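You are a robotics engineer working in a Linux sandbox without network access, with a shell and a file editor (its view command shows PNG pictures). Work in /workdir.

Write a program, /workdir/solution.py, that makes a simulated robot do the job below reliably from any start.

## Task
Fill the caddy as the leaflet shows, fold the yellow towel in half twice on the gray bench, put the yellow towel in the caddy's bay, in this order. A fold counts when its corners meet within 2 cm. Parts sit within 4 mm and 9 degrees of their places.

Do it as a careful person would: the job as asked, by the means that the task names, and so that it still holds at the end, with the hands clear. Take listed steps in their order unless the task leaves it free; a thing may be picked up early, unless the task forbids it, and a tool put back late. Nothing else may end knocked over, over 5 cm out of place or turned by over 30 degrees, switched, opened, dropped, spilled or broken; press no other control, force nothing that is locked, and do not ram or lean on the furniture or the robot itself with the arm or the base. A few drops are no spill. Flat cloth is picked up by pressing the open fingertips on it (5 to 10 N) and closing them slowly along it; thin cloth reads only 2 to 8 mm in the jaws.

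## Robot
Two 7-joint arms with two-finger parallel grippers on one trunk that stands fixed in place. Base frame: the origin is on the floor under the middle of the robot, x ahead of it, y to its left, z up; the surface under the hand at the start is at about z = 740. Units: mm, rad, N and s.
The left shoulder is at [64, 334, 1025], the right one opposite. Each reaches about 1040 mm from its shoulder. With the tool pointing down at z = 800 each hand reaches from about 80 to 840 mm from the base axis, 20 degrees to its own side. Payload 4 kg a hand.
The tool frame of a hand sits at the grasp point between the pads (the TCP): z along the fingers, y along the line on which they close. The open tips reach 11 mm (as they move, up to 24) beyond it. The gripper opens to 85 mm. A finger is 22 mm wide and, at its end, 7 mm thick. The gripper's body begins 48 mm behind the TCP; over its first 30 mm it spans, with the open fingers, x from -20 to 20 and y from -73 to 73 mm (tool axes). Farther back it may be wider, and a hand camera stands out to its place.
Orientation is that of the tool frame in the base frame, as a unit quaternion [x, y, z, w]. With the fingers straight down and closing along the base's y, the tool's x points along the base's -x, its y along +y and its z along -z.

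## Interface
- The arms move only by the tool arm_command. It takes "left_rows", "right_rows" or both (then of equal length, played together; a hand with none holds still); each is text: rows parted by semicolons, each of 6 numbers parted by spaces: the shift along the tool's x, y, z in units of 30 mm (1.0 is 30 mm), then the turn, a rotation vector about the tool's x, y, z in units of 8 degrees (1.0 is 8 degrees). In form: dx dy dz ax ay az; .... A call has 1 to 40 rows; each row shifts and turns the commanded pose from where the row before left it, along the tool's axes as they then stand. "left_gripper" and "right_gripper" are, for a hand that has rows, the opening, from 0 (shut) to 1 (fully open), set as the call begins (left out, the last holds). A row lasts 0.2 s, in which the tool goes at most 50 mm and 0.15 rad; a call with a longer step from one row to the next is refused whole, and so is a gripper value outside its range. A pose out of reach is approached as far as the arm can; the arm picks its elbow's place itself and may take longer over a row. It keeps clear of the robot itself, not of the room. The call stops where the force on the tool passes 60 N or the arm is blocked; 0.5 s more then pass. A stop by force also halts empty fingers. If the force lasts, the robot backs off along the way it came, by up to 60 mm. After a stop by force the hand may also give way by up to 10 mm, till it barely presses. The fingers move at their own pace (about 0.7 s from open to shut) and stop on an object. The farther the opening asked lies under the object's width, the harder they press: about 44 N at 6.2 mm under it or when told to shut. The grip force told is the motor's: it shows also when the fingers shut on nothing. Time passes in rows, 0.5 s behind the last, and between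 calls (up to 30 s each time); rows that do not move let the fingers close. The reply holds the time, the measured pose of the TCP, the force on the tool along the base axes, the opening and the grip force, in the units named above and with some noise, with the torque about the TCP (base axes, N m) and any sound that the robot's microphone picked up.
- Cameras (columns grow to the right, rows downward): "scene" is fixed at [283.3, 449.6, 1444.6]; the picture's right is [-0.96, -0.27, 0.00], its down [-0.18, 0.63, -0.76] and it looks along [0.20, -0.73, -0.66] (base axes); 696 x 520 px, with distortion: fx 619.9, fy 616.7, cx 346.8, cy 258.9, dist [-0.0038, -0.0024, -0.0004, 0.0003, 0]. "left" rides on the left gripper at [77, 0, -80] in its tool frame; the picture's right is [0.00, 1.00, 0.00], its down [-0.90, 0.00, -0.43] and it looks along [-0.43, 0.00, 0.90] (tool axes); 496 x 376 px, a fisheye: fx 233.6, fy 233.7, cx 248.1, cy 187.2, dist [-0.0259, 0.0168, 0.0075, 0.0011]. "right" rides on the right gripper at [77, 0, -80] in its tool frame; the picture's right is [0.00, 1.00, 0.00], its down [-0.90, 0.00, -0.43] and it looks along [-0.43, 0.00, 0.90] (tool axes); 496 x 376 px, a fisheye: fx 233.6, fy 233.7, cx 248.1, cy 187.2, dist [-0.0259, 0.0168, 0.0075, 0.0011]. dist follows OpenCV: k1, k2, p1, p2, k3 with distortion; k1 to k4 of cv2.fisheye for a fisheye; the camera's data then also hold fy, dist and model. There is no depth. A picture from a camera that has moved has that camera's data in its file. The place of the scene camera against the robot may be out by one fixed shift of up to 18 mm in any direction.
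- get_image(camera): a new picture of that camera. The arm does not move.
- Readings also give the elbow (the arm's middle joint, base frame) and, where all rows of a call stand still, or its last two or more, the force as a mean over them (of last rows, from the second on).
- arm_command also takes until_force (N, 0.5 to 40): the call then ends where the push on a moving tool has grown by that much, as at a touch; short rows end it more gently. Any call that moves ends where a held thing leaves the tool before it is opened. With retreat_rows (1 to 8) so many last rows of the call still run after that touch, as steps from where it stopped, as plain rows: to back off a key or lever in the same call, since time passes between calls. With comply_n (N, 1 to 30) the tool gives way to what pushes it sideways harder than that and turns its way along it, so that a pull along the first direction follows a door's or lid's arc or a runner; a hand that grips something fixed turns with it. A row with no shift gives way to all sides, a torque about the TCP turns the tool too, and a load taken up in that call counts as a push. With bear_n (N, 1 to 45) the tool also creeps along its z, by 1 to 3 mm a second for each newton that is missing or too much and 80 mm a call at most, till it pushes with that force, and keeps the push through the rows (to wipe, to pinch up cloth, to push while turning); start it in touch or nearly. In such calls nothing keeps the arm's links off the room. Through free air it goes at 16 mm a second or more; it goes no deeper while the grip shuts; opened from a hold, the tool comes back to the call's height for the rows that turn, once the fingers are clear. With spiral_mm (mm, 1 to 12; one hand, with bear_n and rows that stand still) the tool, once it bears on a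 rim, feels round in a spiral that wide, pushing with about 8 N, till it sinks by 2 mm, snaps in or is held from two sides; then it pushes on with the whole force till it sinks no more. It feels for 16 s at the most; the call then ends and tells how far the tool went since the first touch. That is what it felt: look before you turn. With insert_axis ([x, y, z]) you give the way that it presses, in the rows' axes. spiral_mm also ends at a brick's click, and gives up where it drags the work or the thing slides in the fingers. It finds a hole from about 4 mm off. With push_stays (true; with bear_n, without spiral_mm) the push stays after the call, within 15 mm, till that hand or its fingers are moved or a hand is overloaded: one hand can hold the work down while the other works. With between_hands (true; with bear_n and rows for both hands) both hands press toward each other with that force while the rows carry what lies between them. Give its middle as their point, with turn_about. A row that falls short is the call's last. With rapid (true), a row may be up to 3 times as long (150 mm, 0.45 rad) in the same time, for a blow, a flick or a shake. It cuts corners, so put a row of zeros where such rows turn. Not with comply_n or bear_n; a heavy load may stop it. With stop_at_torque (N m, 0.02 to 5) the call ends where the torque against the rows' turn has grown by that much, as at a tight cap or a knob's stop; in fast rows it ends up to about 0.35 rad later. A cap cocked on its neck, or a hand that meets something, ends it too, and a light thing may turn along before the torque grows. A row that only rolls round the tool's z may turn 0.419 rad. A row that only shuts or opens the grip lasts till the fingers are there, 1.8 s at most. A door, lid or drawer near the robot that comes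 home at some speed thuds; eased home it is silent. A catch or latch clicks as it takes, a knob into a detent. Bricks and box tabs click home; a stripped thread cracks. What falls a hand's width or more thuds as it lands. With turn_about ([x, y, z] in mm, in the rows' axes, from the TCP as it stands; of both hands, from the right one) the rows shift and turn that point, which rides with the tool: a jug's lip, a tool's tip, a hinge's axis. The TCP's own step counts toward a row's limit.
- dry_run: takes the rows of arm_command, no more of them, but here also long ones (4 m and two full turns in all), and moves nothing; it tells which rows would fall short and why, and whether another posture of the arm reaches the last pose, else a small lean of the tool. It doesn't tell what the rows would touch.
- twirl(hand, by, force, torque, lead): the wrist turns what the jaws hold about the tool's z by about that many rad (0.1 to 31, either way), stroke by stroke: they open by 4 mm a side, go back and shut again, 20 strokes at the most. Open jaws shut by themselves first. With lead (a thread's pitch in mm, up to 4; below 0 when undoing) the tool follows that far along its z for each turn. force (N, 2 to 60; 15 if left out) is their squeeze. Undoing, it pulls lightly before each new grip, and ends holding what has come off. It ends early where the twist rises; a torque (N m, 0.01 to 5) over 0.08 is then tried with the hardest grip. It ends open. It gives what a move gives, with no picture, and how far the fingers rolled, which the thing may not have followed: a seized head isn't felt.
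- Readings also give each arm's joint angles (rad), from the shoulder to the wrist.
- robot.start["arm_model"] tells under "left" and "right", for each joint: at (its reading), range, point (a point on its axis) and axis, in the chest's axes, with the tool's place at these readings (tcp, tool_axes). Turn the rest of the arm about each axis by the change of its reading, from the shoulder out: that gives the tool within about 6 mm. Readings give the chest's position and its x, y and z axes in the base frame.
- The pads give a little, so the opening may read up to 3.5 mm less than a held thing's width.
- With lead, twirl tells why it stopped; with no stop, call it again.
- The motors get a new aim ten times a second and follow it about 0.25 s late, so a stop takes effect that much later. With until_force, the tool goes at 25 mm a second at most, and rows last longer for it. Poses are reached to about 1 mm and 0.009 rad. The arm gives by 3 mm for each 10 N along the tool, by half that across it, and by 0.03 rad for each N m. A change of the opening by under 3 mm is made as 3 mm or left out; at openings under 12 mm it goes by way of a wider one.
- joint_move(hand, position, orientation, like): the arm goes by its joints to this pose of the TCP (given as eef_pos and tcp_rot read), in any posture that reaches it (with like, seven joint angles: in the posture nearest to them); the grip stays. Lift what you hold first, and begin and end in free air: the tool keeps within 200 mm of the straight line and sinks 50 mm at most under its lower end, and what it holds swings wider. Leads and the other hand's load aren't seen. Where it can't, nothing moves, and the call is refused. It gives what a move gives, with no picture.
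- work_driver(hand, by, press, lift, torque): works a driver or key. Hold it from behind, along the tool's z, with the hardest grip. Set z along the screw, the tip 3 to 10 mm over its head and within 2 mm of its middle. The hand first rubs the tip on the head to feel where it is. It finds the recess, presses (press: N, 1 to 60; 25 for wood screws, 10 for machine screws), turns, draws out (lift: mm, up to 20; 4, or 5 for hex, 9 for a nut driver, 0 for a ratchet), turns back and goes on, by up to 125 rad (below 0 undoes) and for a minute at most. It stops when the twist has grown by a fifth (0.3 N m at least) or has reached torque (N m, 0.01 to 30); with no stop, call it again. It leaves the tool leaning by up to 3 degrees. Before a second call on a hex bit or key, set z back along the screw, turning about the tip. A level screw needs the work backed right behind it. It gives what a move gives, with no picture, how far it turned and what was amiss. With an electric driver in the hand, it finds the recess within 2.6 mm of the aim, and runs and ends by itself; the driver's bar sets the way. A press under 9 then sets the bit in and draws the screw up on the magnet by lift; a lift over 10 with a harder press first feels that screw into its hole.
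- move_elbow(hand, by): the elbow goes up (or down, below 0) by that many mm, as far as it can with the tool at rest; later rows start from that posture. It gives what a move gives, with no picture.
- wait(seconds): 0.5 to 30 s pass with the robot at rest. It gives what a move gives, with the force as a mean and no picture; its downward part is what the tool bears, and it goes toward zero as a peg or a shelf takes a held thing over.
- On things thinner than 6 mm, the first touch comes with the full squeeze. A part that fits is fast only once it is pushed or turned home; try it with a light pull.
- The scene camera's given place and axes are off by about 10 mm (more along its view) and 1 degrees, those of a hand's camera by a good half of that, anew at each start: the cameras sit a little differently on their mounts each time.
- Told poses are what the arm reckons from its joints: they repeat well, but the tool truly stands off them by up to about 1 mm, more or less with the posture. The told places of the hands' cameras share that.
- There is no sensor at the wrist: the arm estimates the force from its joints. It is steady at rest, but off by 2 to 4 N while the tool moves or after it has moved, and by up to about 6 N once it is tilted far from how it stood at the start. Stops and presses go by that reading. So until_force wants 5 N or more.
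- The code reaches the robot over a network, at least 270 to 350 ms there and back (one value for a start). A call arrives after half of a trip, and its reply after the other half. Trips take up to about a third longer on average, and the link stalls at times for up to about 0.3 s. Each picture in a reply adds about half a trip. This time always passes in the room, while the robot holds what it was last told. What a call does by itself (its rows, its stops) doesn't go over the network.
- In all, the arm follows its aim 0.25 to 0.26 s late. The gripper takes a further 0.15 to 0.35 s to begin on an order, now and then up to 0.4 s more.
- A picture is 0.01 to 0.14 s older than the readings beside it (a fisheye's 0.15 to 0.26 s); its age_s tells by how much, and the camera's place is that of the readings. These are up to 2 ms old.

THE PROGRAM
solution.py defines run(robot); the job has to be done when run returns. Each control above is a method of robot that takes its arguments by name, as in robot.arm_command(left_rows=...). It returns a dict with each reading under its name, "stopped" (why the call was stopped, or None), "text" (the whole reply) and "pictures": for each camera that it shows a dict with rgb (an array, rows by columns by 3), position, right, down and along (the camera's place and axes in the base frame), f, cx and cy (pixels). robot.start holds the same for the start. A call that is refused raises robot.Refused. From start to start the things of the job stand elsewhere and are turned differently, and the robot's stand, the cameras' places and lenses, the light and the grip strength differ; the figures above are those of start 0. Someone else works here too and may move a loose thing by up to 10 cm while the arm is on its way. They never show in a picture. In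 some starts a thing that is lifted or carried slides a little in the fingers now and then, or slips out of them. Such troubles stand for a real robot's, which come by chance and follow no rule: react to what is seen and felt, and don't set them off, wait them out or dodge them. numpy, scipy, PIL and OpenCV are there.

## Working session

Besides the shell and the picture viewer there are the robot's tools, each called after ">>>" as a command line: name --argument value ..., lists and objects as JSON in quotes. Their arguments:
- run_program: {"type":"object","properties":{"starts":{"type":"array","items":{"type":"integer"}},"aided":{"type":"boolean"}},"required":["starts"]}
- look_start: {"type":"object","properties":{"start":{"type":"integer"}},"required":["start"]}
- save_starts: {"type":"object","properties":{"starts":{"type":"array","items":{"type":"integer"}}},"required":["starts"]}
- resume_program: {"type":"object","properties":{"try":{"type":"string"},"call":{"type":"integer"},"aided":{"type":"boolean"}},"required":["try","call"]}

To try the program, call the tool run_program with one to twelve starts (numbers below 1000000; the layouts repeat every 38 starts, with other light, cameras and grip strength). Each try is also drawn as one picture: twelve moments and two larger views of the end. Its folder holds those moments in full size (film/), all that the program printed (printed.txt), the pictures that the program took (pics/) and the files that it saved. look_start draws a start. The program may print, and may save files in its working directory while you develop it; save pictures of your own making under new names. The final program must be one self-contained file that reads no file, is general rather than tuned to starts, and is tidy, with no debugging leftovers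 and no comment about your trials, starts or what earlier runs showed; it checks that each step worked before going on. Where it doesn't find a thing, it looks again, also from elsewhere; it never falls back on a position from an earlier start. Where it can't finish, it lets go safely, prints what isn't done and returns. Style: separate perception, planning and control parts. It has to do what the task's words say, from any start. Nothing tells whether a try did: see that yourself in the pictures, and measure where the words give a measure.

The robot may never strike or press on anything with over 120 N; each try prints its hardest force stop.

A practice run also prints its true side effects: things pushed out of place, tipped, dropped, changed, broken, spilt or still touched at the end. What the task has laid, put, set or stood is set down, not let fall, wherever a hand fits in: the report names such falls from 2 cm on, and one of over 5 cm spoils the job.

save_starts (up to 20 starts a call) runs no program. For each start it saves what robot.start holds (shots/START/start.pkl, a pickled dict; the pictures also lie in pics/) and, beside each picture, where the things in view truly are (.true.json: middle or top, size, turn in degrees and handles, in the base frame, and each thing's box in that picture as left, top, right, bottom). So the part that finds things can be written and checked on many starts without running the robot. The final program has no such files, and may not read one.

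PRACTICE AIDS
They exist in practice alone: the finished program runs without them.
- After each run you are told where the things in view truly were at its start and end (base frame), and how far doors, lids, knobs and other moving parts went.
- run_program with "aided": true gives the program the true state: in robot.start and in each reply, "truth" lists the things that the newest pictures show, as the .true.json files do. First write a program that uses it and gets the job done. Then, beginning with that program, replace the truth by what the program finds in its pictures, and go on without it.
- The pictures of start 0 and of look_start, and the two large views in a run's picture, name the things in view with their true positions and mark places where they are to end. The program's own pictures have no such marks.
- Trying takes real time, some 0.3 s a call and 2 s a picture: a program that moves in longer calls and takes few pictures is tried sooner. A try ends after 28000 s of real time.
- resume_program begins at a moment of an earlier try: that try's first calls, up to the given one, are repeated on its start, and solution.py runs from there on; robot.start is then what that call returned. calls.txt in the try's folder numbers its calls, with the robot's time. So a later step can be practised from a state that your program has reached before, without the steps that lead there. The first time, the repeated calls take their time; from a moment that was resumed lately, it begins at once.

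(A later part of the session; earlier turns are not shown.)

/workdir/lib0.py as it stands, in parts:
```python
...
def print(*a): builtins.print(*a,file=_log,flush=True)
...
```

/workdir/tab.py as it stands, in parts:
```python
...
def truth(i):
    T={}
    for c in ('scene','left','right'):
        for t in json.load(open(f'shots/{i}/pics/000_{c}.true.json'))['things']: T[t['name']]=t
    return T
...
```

View /workdir/tmp/m.png

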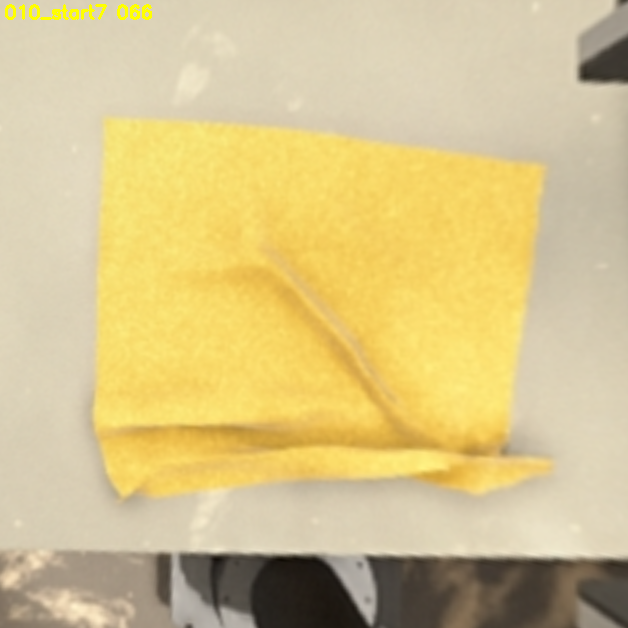

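```bash
cd /workdir; ls; cat lib0.py; cat kin.py
```

```text
camlib.py
kin.py
lg.sh
lib0.py
lib1.py
montage.py
pics
runs
sheet.py
shots
solution.py
start0
tab.py
tmp
top.py
import numpy as np, cv2, time, pickle, json
from scipy.spatial.transform import Rotation as Rot
np.set_printoptions(precision=1,suppress=True,linewidth=160)
def Rz(a): return Rot.from_euler('z',a,degrees=True).as_matrix()
def Ry(a): return Rot.from_euler('y',a,degrees=True).as_matrix()
def Rx(a): return Rot.from_euler('x',a,degrees=True).as_matrix()
DOWN=np.diag([-1.,1,-1])
def ori(yaw=0,pitch=0,roll=0): return Rz(yaw)@Ry(-pitch)@DOWN@Rz(roll)
def V(*a): return np.array(a,float)
def pose(r,h): return np.array(r[h+'_eef_pos'],float), Rot.from_quat(r[h+'_tcp_rot']).as_matrix()
def nsteps(p0,R0,p1,R1,step,rstep=0.14):
    rv=Rot.from_matrix(R0.T@R1).as_rotvec()
    return max(1,int(np.ceil(max(np.linalg.norm(p1-p0)/step,np.linalg.norm(rv)/rstep))))
def rows_between(p0,R0,p1,R1,n):
    rv=Rot.from_matrix(R0.T@R1).as_rotvec()
    rows=[];R=R0
    for k in range(n):
        rows.append(np.r_[R.T@(p1-p0)/n/30, rv/n/np.radians(8)])
        R=R@Rot.from_rotvec(rv/n).as_matrix()
    return rows
def txt(rows): return '; '.join(' '.join(f'{v:.5f}' for v in r) for r in rows)
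class B:
    def __init__(s,robot): s.robot=robot; s.r=robot.start; s.t0=time.time(); s.truth=s.r.get('truth')
    def pose(s,h): return pose(s.r,h)
    def report(s,hs,tag=''):
        for h in hs:
            print(f"{tag} {h[0]} t{s.r['time']} real{time.time()-s.t0:.0f} p{np.array(s.r[h+'_eef_pos'])} F{s.r[h+'_wrist_force']} w{s.r[h+'_width']} g{s.r[h+'_finger_force']} j7 {s.r[h+'_joint angles'][6]}",s.r['stopped'] or '')
    def path(s,paths,step=45,tail=0,tag='',**kw):
        cur={h:s.pose(h) for h in paths}; rows={h:[] for h in paths}
        for k in range(len(next(iter(paths.values())))):
            tg={h:(np.array(paths[h][k][0],float),paths[h][k][1] if paths[h][k][1] is not None else cur[h][1]) for h in paths}
            n=max(nsteps(*cur[h],*tg[h],step) for h in paths)
            for h in paths: rows[h]+=rows_between(*cur[h],*tg[h],n); cur[h]=tg[h]
        for h in paths: rows[h]+=[np.zeros(6)]*tail
        N=len(rows[h])
        for i in range(0,N,40):
            s.r=s.robot.arm_command(**{h+'_rows':txt(rows[h][i:i+40]) for h in paths},**kw)
            if s.r['stopped']: break
        s.report(paths,tag)
        for h in paths:
            e=np.linalg.norm(s.pose(h)[0]-cur[h][0]); a=Rot.from_matrix(s.pose(h)[1].T@cur[h][1]).magnitude()
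            if (e>3 or a>0.03) and not s.r['stopped']: print('   off by %.1f mm %.3f rad'%(e,a), [l for l in s.r['text'].split('\n') if ':' not in l or 'short' in l])
        return s.r
    def go(s,h,p,R=None,grip=None,**kw):
        if grip is not None: kw[h+'_gripper']=grip
        return s.path({h:[(p,R)]},**kw)
    def rel(s,h,d,**kw): return s.go(h,s.pose(h)[0]+np.array(d,float),**kw)
    def still(s,h,n,grip=None,tag='',**kw):
        if grip is not None: kw[h+'_gripper']=grip
        s.r=s.robot.arm_command(**{h+'_rows':txt([np.zeros(6)]*n)},**kw); s.report([h],tag); return s.r
    def jm(s,h,p,R,like=None):
        kw={} if like is None else {'like':like}
        s.r=s.robot.joint_move(hand=h,position=list(map(float,p)),orientation=list(map(float,Rot.from_matrix(R).as_quat())),**kw); s.report([h],'jm'); print('   ',s.r[h+'_joint angles']); return s.r
    def look(s,c):
        r=s.robot.get_image(camera=c); s.truth=r.get('truth',s.truth)
        t=s.thing('yellow towel')
        print('img',c,*( (np.array(t['own_corners']).astype(int).tolist(),t['lies_open']) if t else ()))
        return r['pictures'][c]
    def thing(s,n):
        for t in s.truth or []:
            if t['name']==n: return t
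def tcp_for_cam(c,R): return np.array(c,float)-R@np.array([77,0,-80.])
import builtins
_log=open('log.txt','w')
def print(*a): builtins.print(*a,file=_log,flush=True)
def corners(b): return np.array(b.thing('yellow towel')['own_corners'],float)
def pinch(b,h,xy,yaw,opening=0.5,z0=800,force=6):
    R=ori(yaw)
    b.go(h,[xy[0],xy[1],max(z0+60,b.pose(h)[0][2]-100)],R,grip=opening)
    b.go(h,[xy[0],xy[1],z0],R)
    b.go(h,[xy[0],xy[1],750],R,until_force=force,step=10)
    b.still(h,6,grip=0,bear_n=force)
def nat(yaw=0,pitch=0,roll=0): return ori(yaw,pitch,180+roll)
def dirv(yaw): return V(np.cos(np.radians(yaw)),np.sin(np.radians(yaw)),0)
def turn_to(b,h,p,yaw,pitch=0,**kw):
    """from the start attitude through the side that the wrist allows"""
    s=1 if h=='left' else -1
    p0=b.pose(h)[0]; p=np.array(p,float)
    b.path({h:[((p0+p)/2,ori(s*90)),(p,nat(yaw,pitch))]},**kw)
import numpy as np
from scipy.spatial.transform import Rotation as Rot
def axis_turn(a,t):
    K=np.array([[0,-a[2],a[1]],[a[2],0,-a[0]],[-a[1],a[0],0]])
    return np.eye(3)+np.sin(t)*K+(1-np.cos(t))*K@K
class Chain:
    def __init__(s,m,origin):
        s.at=np.array(m['at']); s.lim=np.array(m['range']); s.pt=np.array(m['point'])+origin
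        s.ax=np.array(m['axis']); s.ax/=np.linalg.norm(s.ax,axis=1,keepdims=True)
        s.tcp=np.array(m['tcp'])+origin; s.R0=Rot.from_matrix(np.array(m['tool_axes']).T).as_matrix()
    def fk(s,q):
        R=np.eye(3); t=np.zeros(3); P=[];A=[]
        for i in range(7):
            P.append(R@s.pt[i]+t); A.append(R@s.ax[i])
            Q=axis_turn(s.ax[i],q[i]-s.at[i]); t=t+R@(s.pt[i]-Q@s.pt[i]); R=R@Q
        return R@s.tcp+t,R@s.R0,np.array(P),np.array(A)
    def solve(s,p,R,q,fix3=None,it=40):
        q=np.array(q,float)
        if fix3 is not None: q[2]=fix3
        for _ in range(it):
            p1,R1,P,A=s.fk(q)
            e=np.r_[(p-p1)/300,Rot.from_matrix(R@R1.T).as_rotvec()]
            if np.linalg.norm(e)<1e-3: return q
            J=np.vstack([np.cross(A,p1-P).T/300,A.T])
            if fix3 is not None: J[:,2]=0
            d=J.T@np.linalg.solve(J@J.T+1e-3*np.eye(6),e)
            q+=d*min(1,0.5/np.abs(d).max())
        return None
    def margin(s,q): return np.minimum(q-s.lim[:,0],s.lim[:,1]-q)
    def ik(s,p,R,fix3=0.0):
        w=p-310*R[:,2]-s.pt[0]; az=np.arctan2(w[1],w[0])*s.ax[0][2]
        q=s.solve(p,R,[az,0.5,0,1.4,0,1.2,0],fix3,80)
        if q is None: return None
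        if q[5]<0: q[4]+=np.pi;q[5]*=-1;q[6]+=np.pi
        return (q+np.pi)%(2*np.pi)-np.pi
```

```bash
cd /workdir; cat lib1.py; cat camlib.py tab.py top.py sheet.py lg.sh; ls runs
```

```text
class Short(Exception): pass
class B2(B):
    def __init__(s,robot):
        B.__init__(s,robot); st=robot.start
        if 'arm_model' not in st: print('no arm model'); st=pickle.load(open('/workdir/shots/0/start.pkl','rb'))
        s.K={h:Chain(st['arm_model'][h],np.array(st['chest position'])) for h in ('left','right')}
    def path(s,paths,**kw):
        r=B.path(s,paths,**kw)
        if 'out of reach' in r['text']:
            print('SHORT',[l for l in r['text'].split('\n') if 'out of reach' in l],[r[h+'_joint angles'] for h in paths])
            if max(np.linalg.norm(s.pose(h)[0]-paths[h][-1][0]) for h in paths)>15: raise Short()
        return r
    def travel(s,h,p,R):
        q=s.K[h].ik(np.array(p,float),R)
        if q is None or s.K[h].margin(q).min()<0: print('no ik',p,q); raise Short()
        s.jm(h,p,R,like=[float(x) for x in q]); print('    like',np.round(q,2).tolist())
def project(c,P):
    Q=(np.asarray(P,float)-c['position'])@np.array([c['right'],c['down'],c['along']]).T
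    r=np.hypot(Q[...,0],Q[...,1])+1e-9; th=np.arctan2(r,Q[...,2]); k=c['dist']; t2=th*th
    d=th*(1+t2*(k[0]+t2*(k[1]+t2*(k[2]+t2*k[3]))))/r
    return np.stack([Q[...,0]*d*c['f']+c['cx'],Q[...,1]*d*c['fy']+c['cy']],-1)
def towel_outline(c,centre,half=330,res=1.0):
    n=int(2*half/res); g=(np.arange(n)-n/2)*res
    X,Y=np.meshgrid(centre[0]+g,centre[1]+g)
    m=project(c,np.stack([X,Y,np.full_like(X,742)],-1)).astype(np.float32)
    im=cv2.remap(cv2.GaussianBlur(c['rgb'],(3,3),0.6),m[...,0],m[...,1],cv2.INTER_LINEAR).astype(float)+1
    r,gg,b=im[...,0],im[...,1],im[...,2]
    mask=((b/gg<0.58)&(gg/r>0.66)&(gg/r<1.05)&(r>45)).astype(np.uint8)
    mask=cv2.morphologyEx(mask,cv2.MORPH_OPEN,np.ones((3,3),np.uint8))
    cs,_=cv2.findContours(mask,cv2.RETR_EXTERNAL,cv2.CHAIN_APPROX_NONE)
    cnt=max(cs,key=cv2.contourArea)[:,0].astype(float)
    return (cnt-n/2)*res+np.array(centre[:2])
def arms_of(out,i,L=28):
    n=len(out); res=[]
    for sg in (1,-1):
        j=i
        while np.linalg.norm(out[j%n]-out[i])<L and abs(j-i)<n/2: j+=sg
        res.append((out[j%n]-out[i])/np.linalg.norm(out[j%n]-out[i]))
    return res
def bisector(out,i):
    a,b=arms_of(out,i); d=a+b
    return d/np.linalg.norm(d),np.degrees(np.arccos(np.clip(a@b,-1,1)))
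def ang(v): return np.degrees(np.arctan2(v[1],v[0]))
def wrap(a): return (a+180)%360-180
def pinch2(b,h,xy,yaw,opening=0.5,force=8,z0=785,pitch=0):
    R=nat(yaw,pitch)
    b.go(h,[xy[0],xy[1],850],R,grip=opening)
    b.go(h,[xy[0],xy[1],z0],R)
    b.go(h,[xy[0],xy[1],750],R,until_force=6,step=10)
    b.still(h,4,grip=0,bear_n=force)
def near_yaw(yaw,ref): return yaw if abs(wrap(yaw-ref))<=90 else wrap(yaw+180)
def look_down(b,h,xy,yaw,z=1060,pitch=0,grip=1.0,joint=False):
    R=nat(yaw,pitch); p=V(xy[0],xy[1],z)-(27+pitch*4)*dirv(yaw)
    if joint: b.travel(h,p,R)
    else: b.go(h,p,R,grip=grip,tail=1)
    return b.look(h)
def rays(c,uv):
    uv=np.asarray(uv,float); x=(uv[...,0]-c['cx'])/c['f']; y=(uv[...,1]-c['cy'])/c['fy']
    rd=np.hypot(x,y)+1e-9; th=rd.copy(); k=c['dist']
    for _ in range(10):
        t2=th*th; th=rd/(1+t2*(k[0]+t2*(k[1]+t2*(k[2]+t2*k[3]))))
    return np.stack([np.sin(th)*x/rd,np.sin(th)*y/rd,np.cos(th)],-1)@np.array([c['right'],c['down'],c['along']])
def lowest_ray(c,top):
    im=cv2.GaussianBlur(c['rgb'],(3,3),0.6).astype(float)+1
    r,gg,b=im[...,0],im[...,1],im[...,2]
    mask=((b/gg<0.5)&(gg/r>0.6)&(gg/r<1.05)&(r>35)).astype(np.uint8)
    mask=cv2.morphologyEx(mask,cv2.MORPH_OPEN,np.ones((2,2),np.uint8))
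    n,lab,st,_=cv2.connectedComponentsWithStats(mask)
    k=1+np.argmax(st[1:,4]); v,u=np.nonzero(lab==k)
    d=rays(c,np.c_[u,v]); i=np.argsort(d[:,2])[:4]
    d=d[i].mean(0); return c['position'],d/np.linalg.norm(d)
def meet(rs):
    A=sum(np.eye(3)-np.outer(d,d) for o,d in rs); B_=sum((np.eye(3)-np.outer(d,d))@o for o,d in rs)
    p=np.linalg.solve(A,B_); return p,max(np.linalg.norm(np.cross(p-o,d)) for o,d in rs)
YAW={'left':-70,'right':70}
def other(h): return 'left' if h=='right' else 'right'
def run2(b,ws,**kw): return b.path({h:[w[h] for w in ws] for h in ('left','right')},**kw)
def pinch3(b,h,xy,yaw,opening=0.5,force=8,z0=785,pitch=0):
    R=ori(yaw,pitch)
    b.go(h,[xy[0],xy[1],850],R,grip=opening)
    b.go(h,[xy[0],xy[1],z0],R)
    b.go(h,[xy[0],xy[1],750],R,until_force=6,step=10)
    b.still(h,4,grip=0,bear_n=force)
    print('pinch',h,b.r[h+'_width'],b.r[h+'_finger_force'])
def take_lowest(b,h,ztip):
    y=YAW[h]; R=ori(y,90); o=other(h); top=b.pose(o)[0]; side=dirv(y+90)
    b.travel(h,V(top[0],top[1],ztip+24)-190*dirv(y)-55*side,R)
    O,d=lowest_ray(b.look(h),top)
    z=O[2]+d[2]*np.linalg.norm((top-O)[:2])/np.linalg.norm(d[:2])
    if abs(z-ztip)>30:
        b.rel(o,[0,0,min(ztip-z,20)],tail=4); O,d=lowest_ray(b.look(h),top)
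    rs=[(O,d)]; top=b.pose(o)[0]
    b.rel(h,110*side,tail=1); rs.append(lowest_ray(b.look(h),top))
    k,gap=meet(rs); print('tip',k,gap)
    b.go(h,k+V(0,0,24)-80*dirv(y),R,tail=1); rs.append(lowest_ray(b.look(h),top))
    k,gap=meet(rs); print('tip',k,gap,'hang',np.linalg.norm(k-top))
    b.go(h,k+V(0,0,24)-3*dirv(y),R,step=25,tail=1)
    b.still(h,1,grip=0); b.look(h); print('grab',b.r[h+'_width'],b.r[h+'_finger_force'])
    return np.linalg.norm(b.pose(h)[0]-top)
def swing(b,M,L,pitch):
    pl,pr=b.pose('left')[0],b.pose('right')[0]; ws=[]; u0=(pl-pr)/np.linalg.norm(pl-pr)
    P0={h:np.degrees(np.arccos(-b.pose(h)[1][2,2])) for h in YAW}
    for a in (0.25,0.5,0.75,1):
        u=u0*(1-a)+a*V(0,1,0); u/=np.linalg.norm(u); m=(pl+pr)/2*(1-a)+a*M
        ws.append({h:(m+s*u*L/2,ori(YAW[h],P0[h]*(1-a)+a*pitch)) for h,s in (('left',1),('right',-1))})
    return ws
import json, cv2, numpy as np
def load(path):
    d=json.load(open(path[:-4]+'.json')); d['rgb']=cv2.imread(path)[:,:,::-1].copy()
    for k in ('position','right','down','along','dist'): d[k]=np.array(d[k],float)
    return d
def project(c,P):
    P=np.asarray(P,float); Q=(P-c['position'])@np.array([c['right'],c['down'],c['along']]).T
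    if c['model']=='fisheye':
        r=np.hypot(Q[...,0],Q[...,1])+1e-9; th=np.arctan2(r,Q[...,2]); k=c['dist']; t2=th*th
        d=th*(1+t2*(k[0]+t2*(k[1]+t2*(k[2]+t2*k[3]))))/r
        x,y=Q[...,0]*d,Q[...,1]*d
    else:
        x,y=Q[...,0]/Q[...,2],Q[...,1]/Q[...,2]; k=c['dist']; r2=x*x+y*y; s=1+r2*(k[0]+r2*(k[1]+r2*k[4]))
        x,y=x*s+2*k[2]*x*y+k[3]*(r2+2*x*x),y*s+k[2]*(r2+2*y*y)+2*k[3]*x*y
    return np.stack([x*c['f']+c['cx'],y*c['fy']+c['cy']],-1)
def rays(c,uv):
    uv=np.asarray(uv,float); x=(uv[...,0]-c['cx'])/c['f']; y=(uv[...,1]-c['cy'])/c['fy']
    if c['model']=='fisheye':
        rd=np.hypot(x,y)+1e-9; th=rd.copy(); k=c['dist']
        for _ in range(12):
            t2=th*th; th=rd/(1+t2*(k[0]+t2*(k[1]+t2*(k[2]+t2*k[3]))))
        d=np.stack([np.sin(th)*x/rd,np.sin(th)*y/rd,np.cos(th)],-1)
    else:
        d=np.stack([x,y,np.ones_like(x)],-1); d/=np.linalg.norm(d,axis=-1,keepdims=True)
    return d@np.array([c['right'],c['down'],c['along']])
def hit(c,uv,z):
    d=rays(c,uv); return c['position']+d*((z-c['position'][2])/d[...,2:3])
def warp(c,o,u,v,w,h):
    X,Y=np.meshgrid(np.arange(w),np.arange(h))
    P=np.asarray(o,float)+X[...,None]*np.asarray(u,float)+Y[...,None]*np.asarray(v,float)
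    m=project(c,P).astype(np.float32)
    return cv2.remap(c['rgb'],m[...,0],m[...,1],cv2.INTER_CUBIC)
import json,pickle,glob,numpy as np
def truth(i):
    T={}
    for c in ('scene','left','right'):
        for t in json.load(open(f'shots/{i}/pics/000_{c}.true.json'))['things']: T[t['name']]=t
    return T
if __name__=="__main__":
  names=set()
  for i in range(40): names|=set(truth(i))
  print(names)
  for n in ['green caddy',"caddy's bay",'drying board','gray bench','red rib','blue rib','bamboo rib','slip brush','slip jar','texture roller','round stamp','square stamp']:
    print(n, set(tuple(truth(i).get(n,{}).get('size',[])) for i in range(40)))
    s=''
    for i in range(40):
        t=truth(i).get(n)
        if t is None: s+=f'{i}:None | '; continue
        p=t.get('centre',t.get('top'))
        s+=f"{i}:{p[0]:.0f},{p[1]:.0f},{p[2]:.0f} y{t['yaw']:.0f}"+(f" T{t['tilt']}" if t.get('tilt') else '')+' | '
    print(s)
import sys
from camlib import *
from montage import montage
def top(path,cx,cy,half=220,res=0.7,z=742):
    c=load(path); n=int(2*half/res)
    im=warp(c,[cx+half,cy+half,z],[0,-res,0],[-res,0,0],n,n)[:,:,::-1].copy()
    return im
if __name__=='__main__':
    cx,cy,half,res=map(float,sys.argv[1:5]); fs=sys.argv[5:]
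    montage([top(f,cx,cy,half,res) for f in fs],'tmp/m.png',min(len(fs),4),1,[f.split('/')[1][:12]+' '+f.split('/')[-1][:3] for f in fs])
import sys,glob
from montage import *
# sheet.py run cols scale [first last] [filter]
run=sys.argv[1]; f=sorted(glob.glob(f'runs/{run}/pics/*.png'),key=lambda x:int(x.split('/')[-1].split('_')[0]))
a,b=(int(sys.argv[4]),int(sys.argv[5])) if len(sys.argv)>5 else (1,99999)
f=[x for x in f if a<=int(x.split('/')[-1].split('_')[0])<=b and (len(sys.argv)<7 or sys.argv[6] in x)]
montage([cv2.resize(cv2.imread(x),(496,376),interpolation=cv2.INTER_AREA) for x in f],'tmp/m.png',int(sys.argv[2]),float(sys.argv[3]),[x.split('/')[-1][:-4] for x in f])
#!/bin/bash
# brief log
grep -v '^ [lr] t\|^    \|^jm' runs/$1/log.txt | cut -c1-${2:-150}
003_start0
004_start0
004_start11
004_start7
005_start0
005_start11
005_start7
006_start0
006_start11
006_start7
007_start0
007_start11
007_start7
008_start0
008_start11
008_start14
008_start7
009_start7
010_start7
```

View /workdir/start0/pics/000_scene.png

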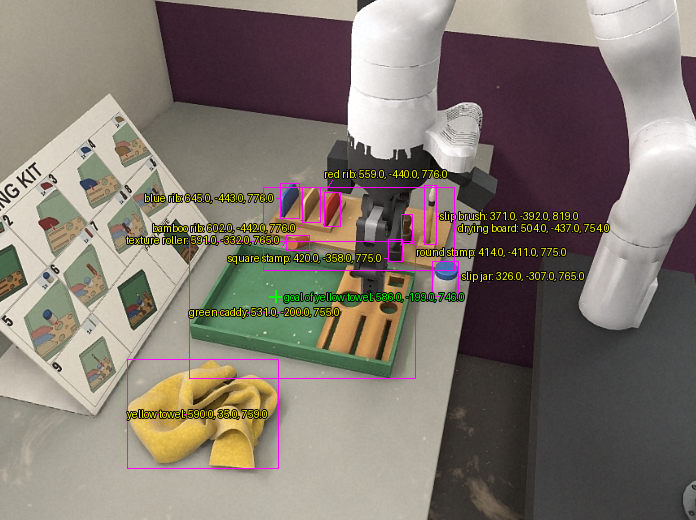

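```bash
cd /workdir; python3 -c "
from tab import *
T=truth(0)
for k,v in T.items(): print({a:b for a,b in v.items() if a!='box'})
"; ls runs/003_start0/pics; cat runs/003_start0/pics/011_right.json; ls runs/003_start0
```

```text
{'name': 'green caddy', 'centre': [531.0, -200.0, 755.0], 'size': [212.0, 312.0, 30.0], 'yaw': -89.0, 'tilt': 0, 'foot_top_z': [740.0, 770.0]}
{'name': 'bamboo rib', 'centre': [602.0, -442.0, 776.0], 'size': [80.0, 6.0, 55.0], 'yaw': -92.0, 'tilt': 0, 'foot_top_z': [749.0, 804.0]}
{'name': 'blue rib', 'centre': [645.0, -443.0, 776.0], 'size': [80.0, 6.0, 55.0], 'yaw': -92.0, 'tilt': 0, 'foot_top_z': [749.0, 804.0]}
{'name': 'red rib', 'centre': [559.0, -440.0, 776.0], 'size': [80.0, 6.0, 55.0], 'yaw': -92.0, 'tilt': 0, 'foot_top_z': [749.0, 804.0]}
{'name': 'slip jar', 'centre': [326.0, -307.0, 765.0], 'size': [37.0, 37.0, 50.0], 'yaw': -103.0, 'tilt': 0, 'foot_top_z': [740.0, 790.0]}
{'name': 'texture roller', 'centre': [591.0, -332.0, 765.0], 'size': [20.0, 20.0, 66.0], 'yaw': 53.0, 'tilt': 59, 'foot_top_z': [737.0, 793.0]}
{'name': 'round stamp', 'centre': [414.0, -411.0, 775.0], 'size': [26.0, 26.0, 52.0], 'yaw': -64.0, 'tilt': 0, 'foot_top_z': [749.0, 801.0]}
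{'name': 'square stamp', 'centre': [420.0, -358.0, 775.0], 'size': [22.0, 22.0, 52.0], 'yaw': -173.0, 'tilt': 0, 'foot_top_z': [749.0, 801.0]}
{'name': 'slip brush', 'centre': [371.0, -392.0, 819.0], 'size': [12.0, 12.0, 140.0], 'yaw': -92.0, 'tilt': 0, 'foot_top_z': [749.0, 889.0]}
{'name': 'yellow towel', 'centre': [590.0, 35.0, 759.0], 'corners': [[517.0, -13.0, 764.0], [636.0, -60.0, 741.0], [706.0, 59.0, 741.0], [504.0, 102.0, 760.0]], 'top_z': 795.0, 'own_corners': [[549.0, 31.0, 741.0], [504.0, 102.0, 760.0], [660.0, 35.0, 741.0], [636.0, -60.0, 741.0]], 'lies_open': 0.27}
{'name': 'gray bench', 'top': [685.0, -120.0, 740.0], 'size': [1380.0, 780.0], 'yaw': -90.0}
{'name': "caddy's bay", 'top': [586.0, -199.0, 746.0], 'size': [198.0, 188.0], 'yaw': -89.0}
{'name': 'drying board', 'centre': [504.0, -437.0, 754.0], 'size': [160.0, 330.0, 29.0], 'yaw': -92.0, 'tilt': 0, 'foot_top_z': [740.0, 769.0]}
000_left.json
000_left.png
000_right.json
000_right.png
000_scene.json
000_scene.png
004_right.json
004_right.png
006_right.json
006_right.png
008_right.json
008_right.png
011_right.json
011_right.png
014_right.json
014_right.png
017_right.json
017_right.png
020_right.json
020_right.png
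021_scene.json
021_scene.png
{"position": [440.6, -200.1, 960.1], "right": [-0.0012, 1.0, -0.0026], "down": [1.0, 0.0012, 0.0074], "along": [0.0074, -0.0025, -1.0], "f": 233.6, "cx": 248.1, "cy": 187.2, "fy": 233.7, "dist": [-0.0259, 0.0168, 0.0075, 0.0011], "model": "fisheye", "age_s": 0.192}calls.txt
film
film.png
pics
printed.txt
solution.py
```

```bash
cd /workdir; python3 - <<'E'
import cv2,numpy as np
ims=[cv2.resize(cv2.imread(f'runs/003_start0/pics/{n}_right.png'),None,fx=1.5,fy=1.5,interpolation=cv2.INTER_CUBIC) for n in ('011','014','017','020')]
cv2.imwrite('tmp/m.png',np.vstack([np.hstack(ims[:2]),np.hstack(ims[2:])]))
E
cat runs/003_start0/solution.py | tail -30
```

```text
            s.r=s.robot.arm_command(**{h+'_rows':txt(rows[i:i+40])},**kw)
            p1,R1=pose(s.r,h)
            print(h,'t',s.r['time'],'real %.1f'%(time.time()-t),'err',np.round(p1-p,1),np.round(Rot.from_matrix(R.T@R1).as_rotvec(),3),'F',s.r[h+'_wrist_force'],'w',s.r[h+'_width'],s.r['stopped'],list(s.r.get('pictures',{})))
        return s.r
    def look(s,c):
        t=time.time()
        r=s.robot.get_image(camera=c); print('img',c,'%.1f'%(time.time()-t),r.get('time'))
        return r
def camR(pitch,yaw=0):
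    return Rz(yaw)@Ry(-pitch)@DOWN
def tcp_for_cam(c,R): return np.array(c,float)-R@np.array([77,0,-80.])
def run(robot):
    import os
    print(os.getcwd(), [a for a in dir(robot) if a[0]!='_'])
    b=B(robot)
    T={t['name']:t for t in robot.start['truth']} if isinstance(robot.start['truth'],list) else robot.start['truth']
    print(T.keys())
    b.go('left',[400,250,1050],DOWN); print(b.r['text']); print(b.r.keys())
    # leaflet
    R=camR(np.radians(30))
    for y in (-60,-200,-330):
        b.go('right',tcp_for_cam([690,y,1010],R),R); r=b.look('right')
    print(r['text'])
    R=camR(np.radians(-25))
    b.go('right',tcp_for_cam([440,-200,960],R),R); b.look('right')
    b.go('right',tcp_for_cam([380,-200,920],DOWN),DOWN); b.look('right')
    b.go('right',tcp_for_cam([380,-200,1020],DOWN),DOWN)
    b.go('right',tcp_for_cam([330,-400,1020],DOWN),DOWN); b.look('right')
    b.go('right',tcp_for_cam([480,-400,960],DOWN),DOWN); b.look('right')
    b.look('scene')
```

View /workdir/tmp/m.png

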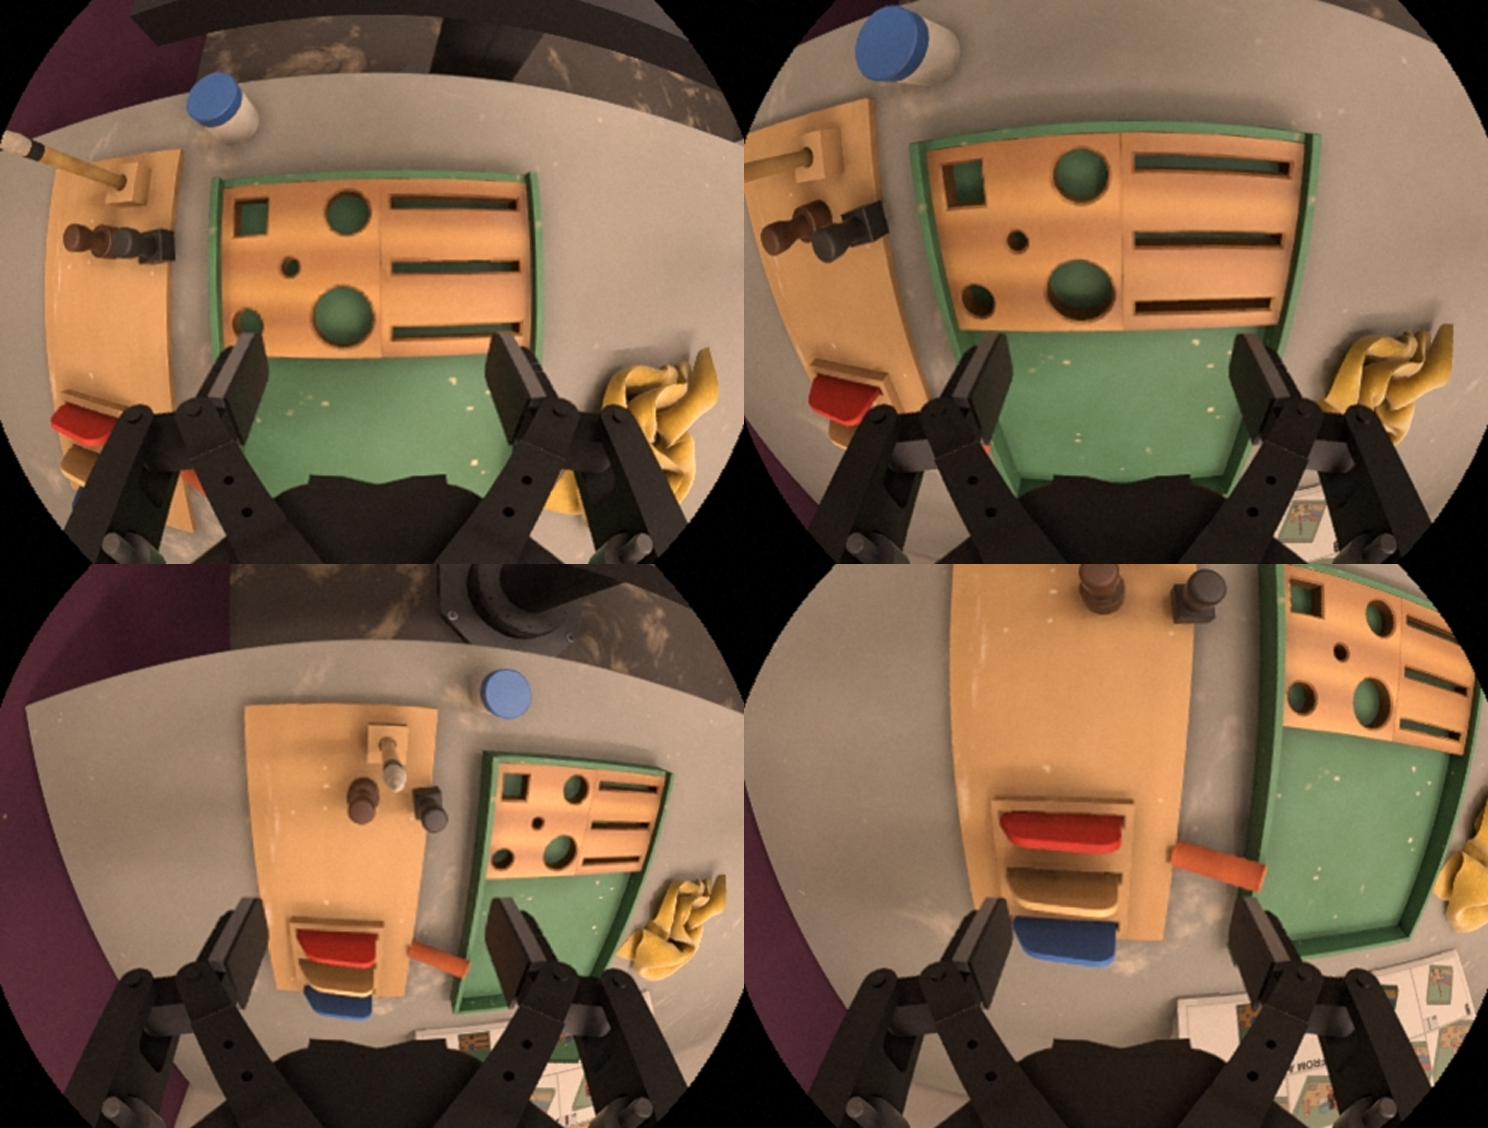

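```bash
cd /workdir; python3 - <<'E'
import cv2,numpy as np
from camlib import *
ims=[cv2.resize(cv2.imread(f'runs/003_start0/pics/{n}_right.png')[::-1,::-1],None,fx=2,fy=2,interpolation=cv2.INTER_CUBIC)[100:] for n in ('004','008')]
cv2.imwrite('tmp/m.png',np.vstack(ims))
E
```

```text
(no output)
```

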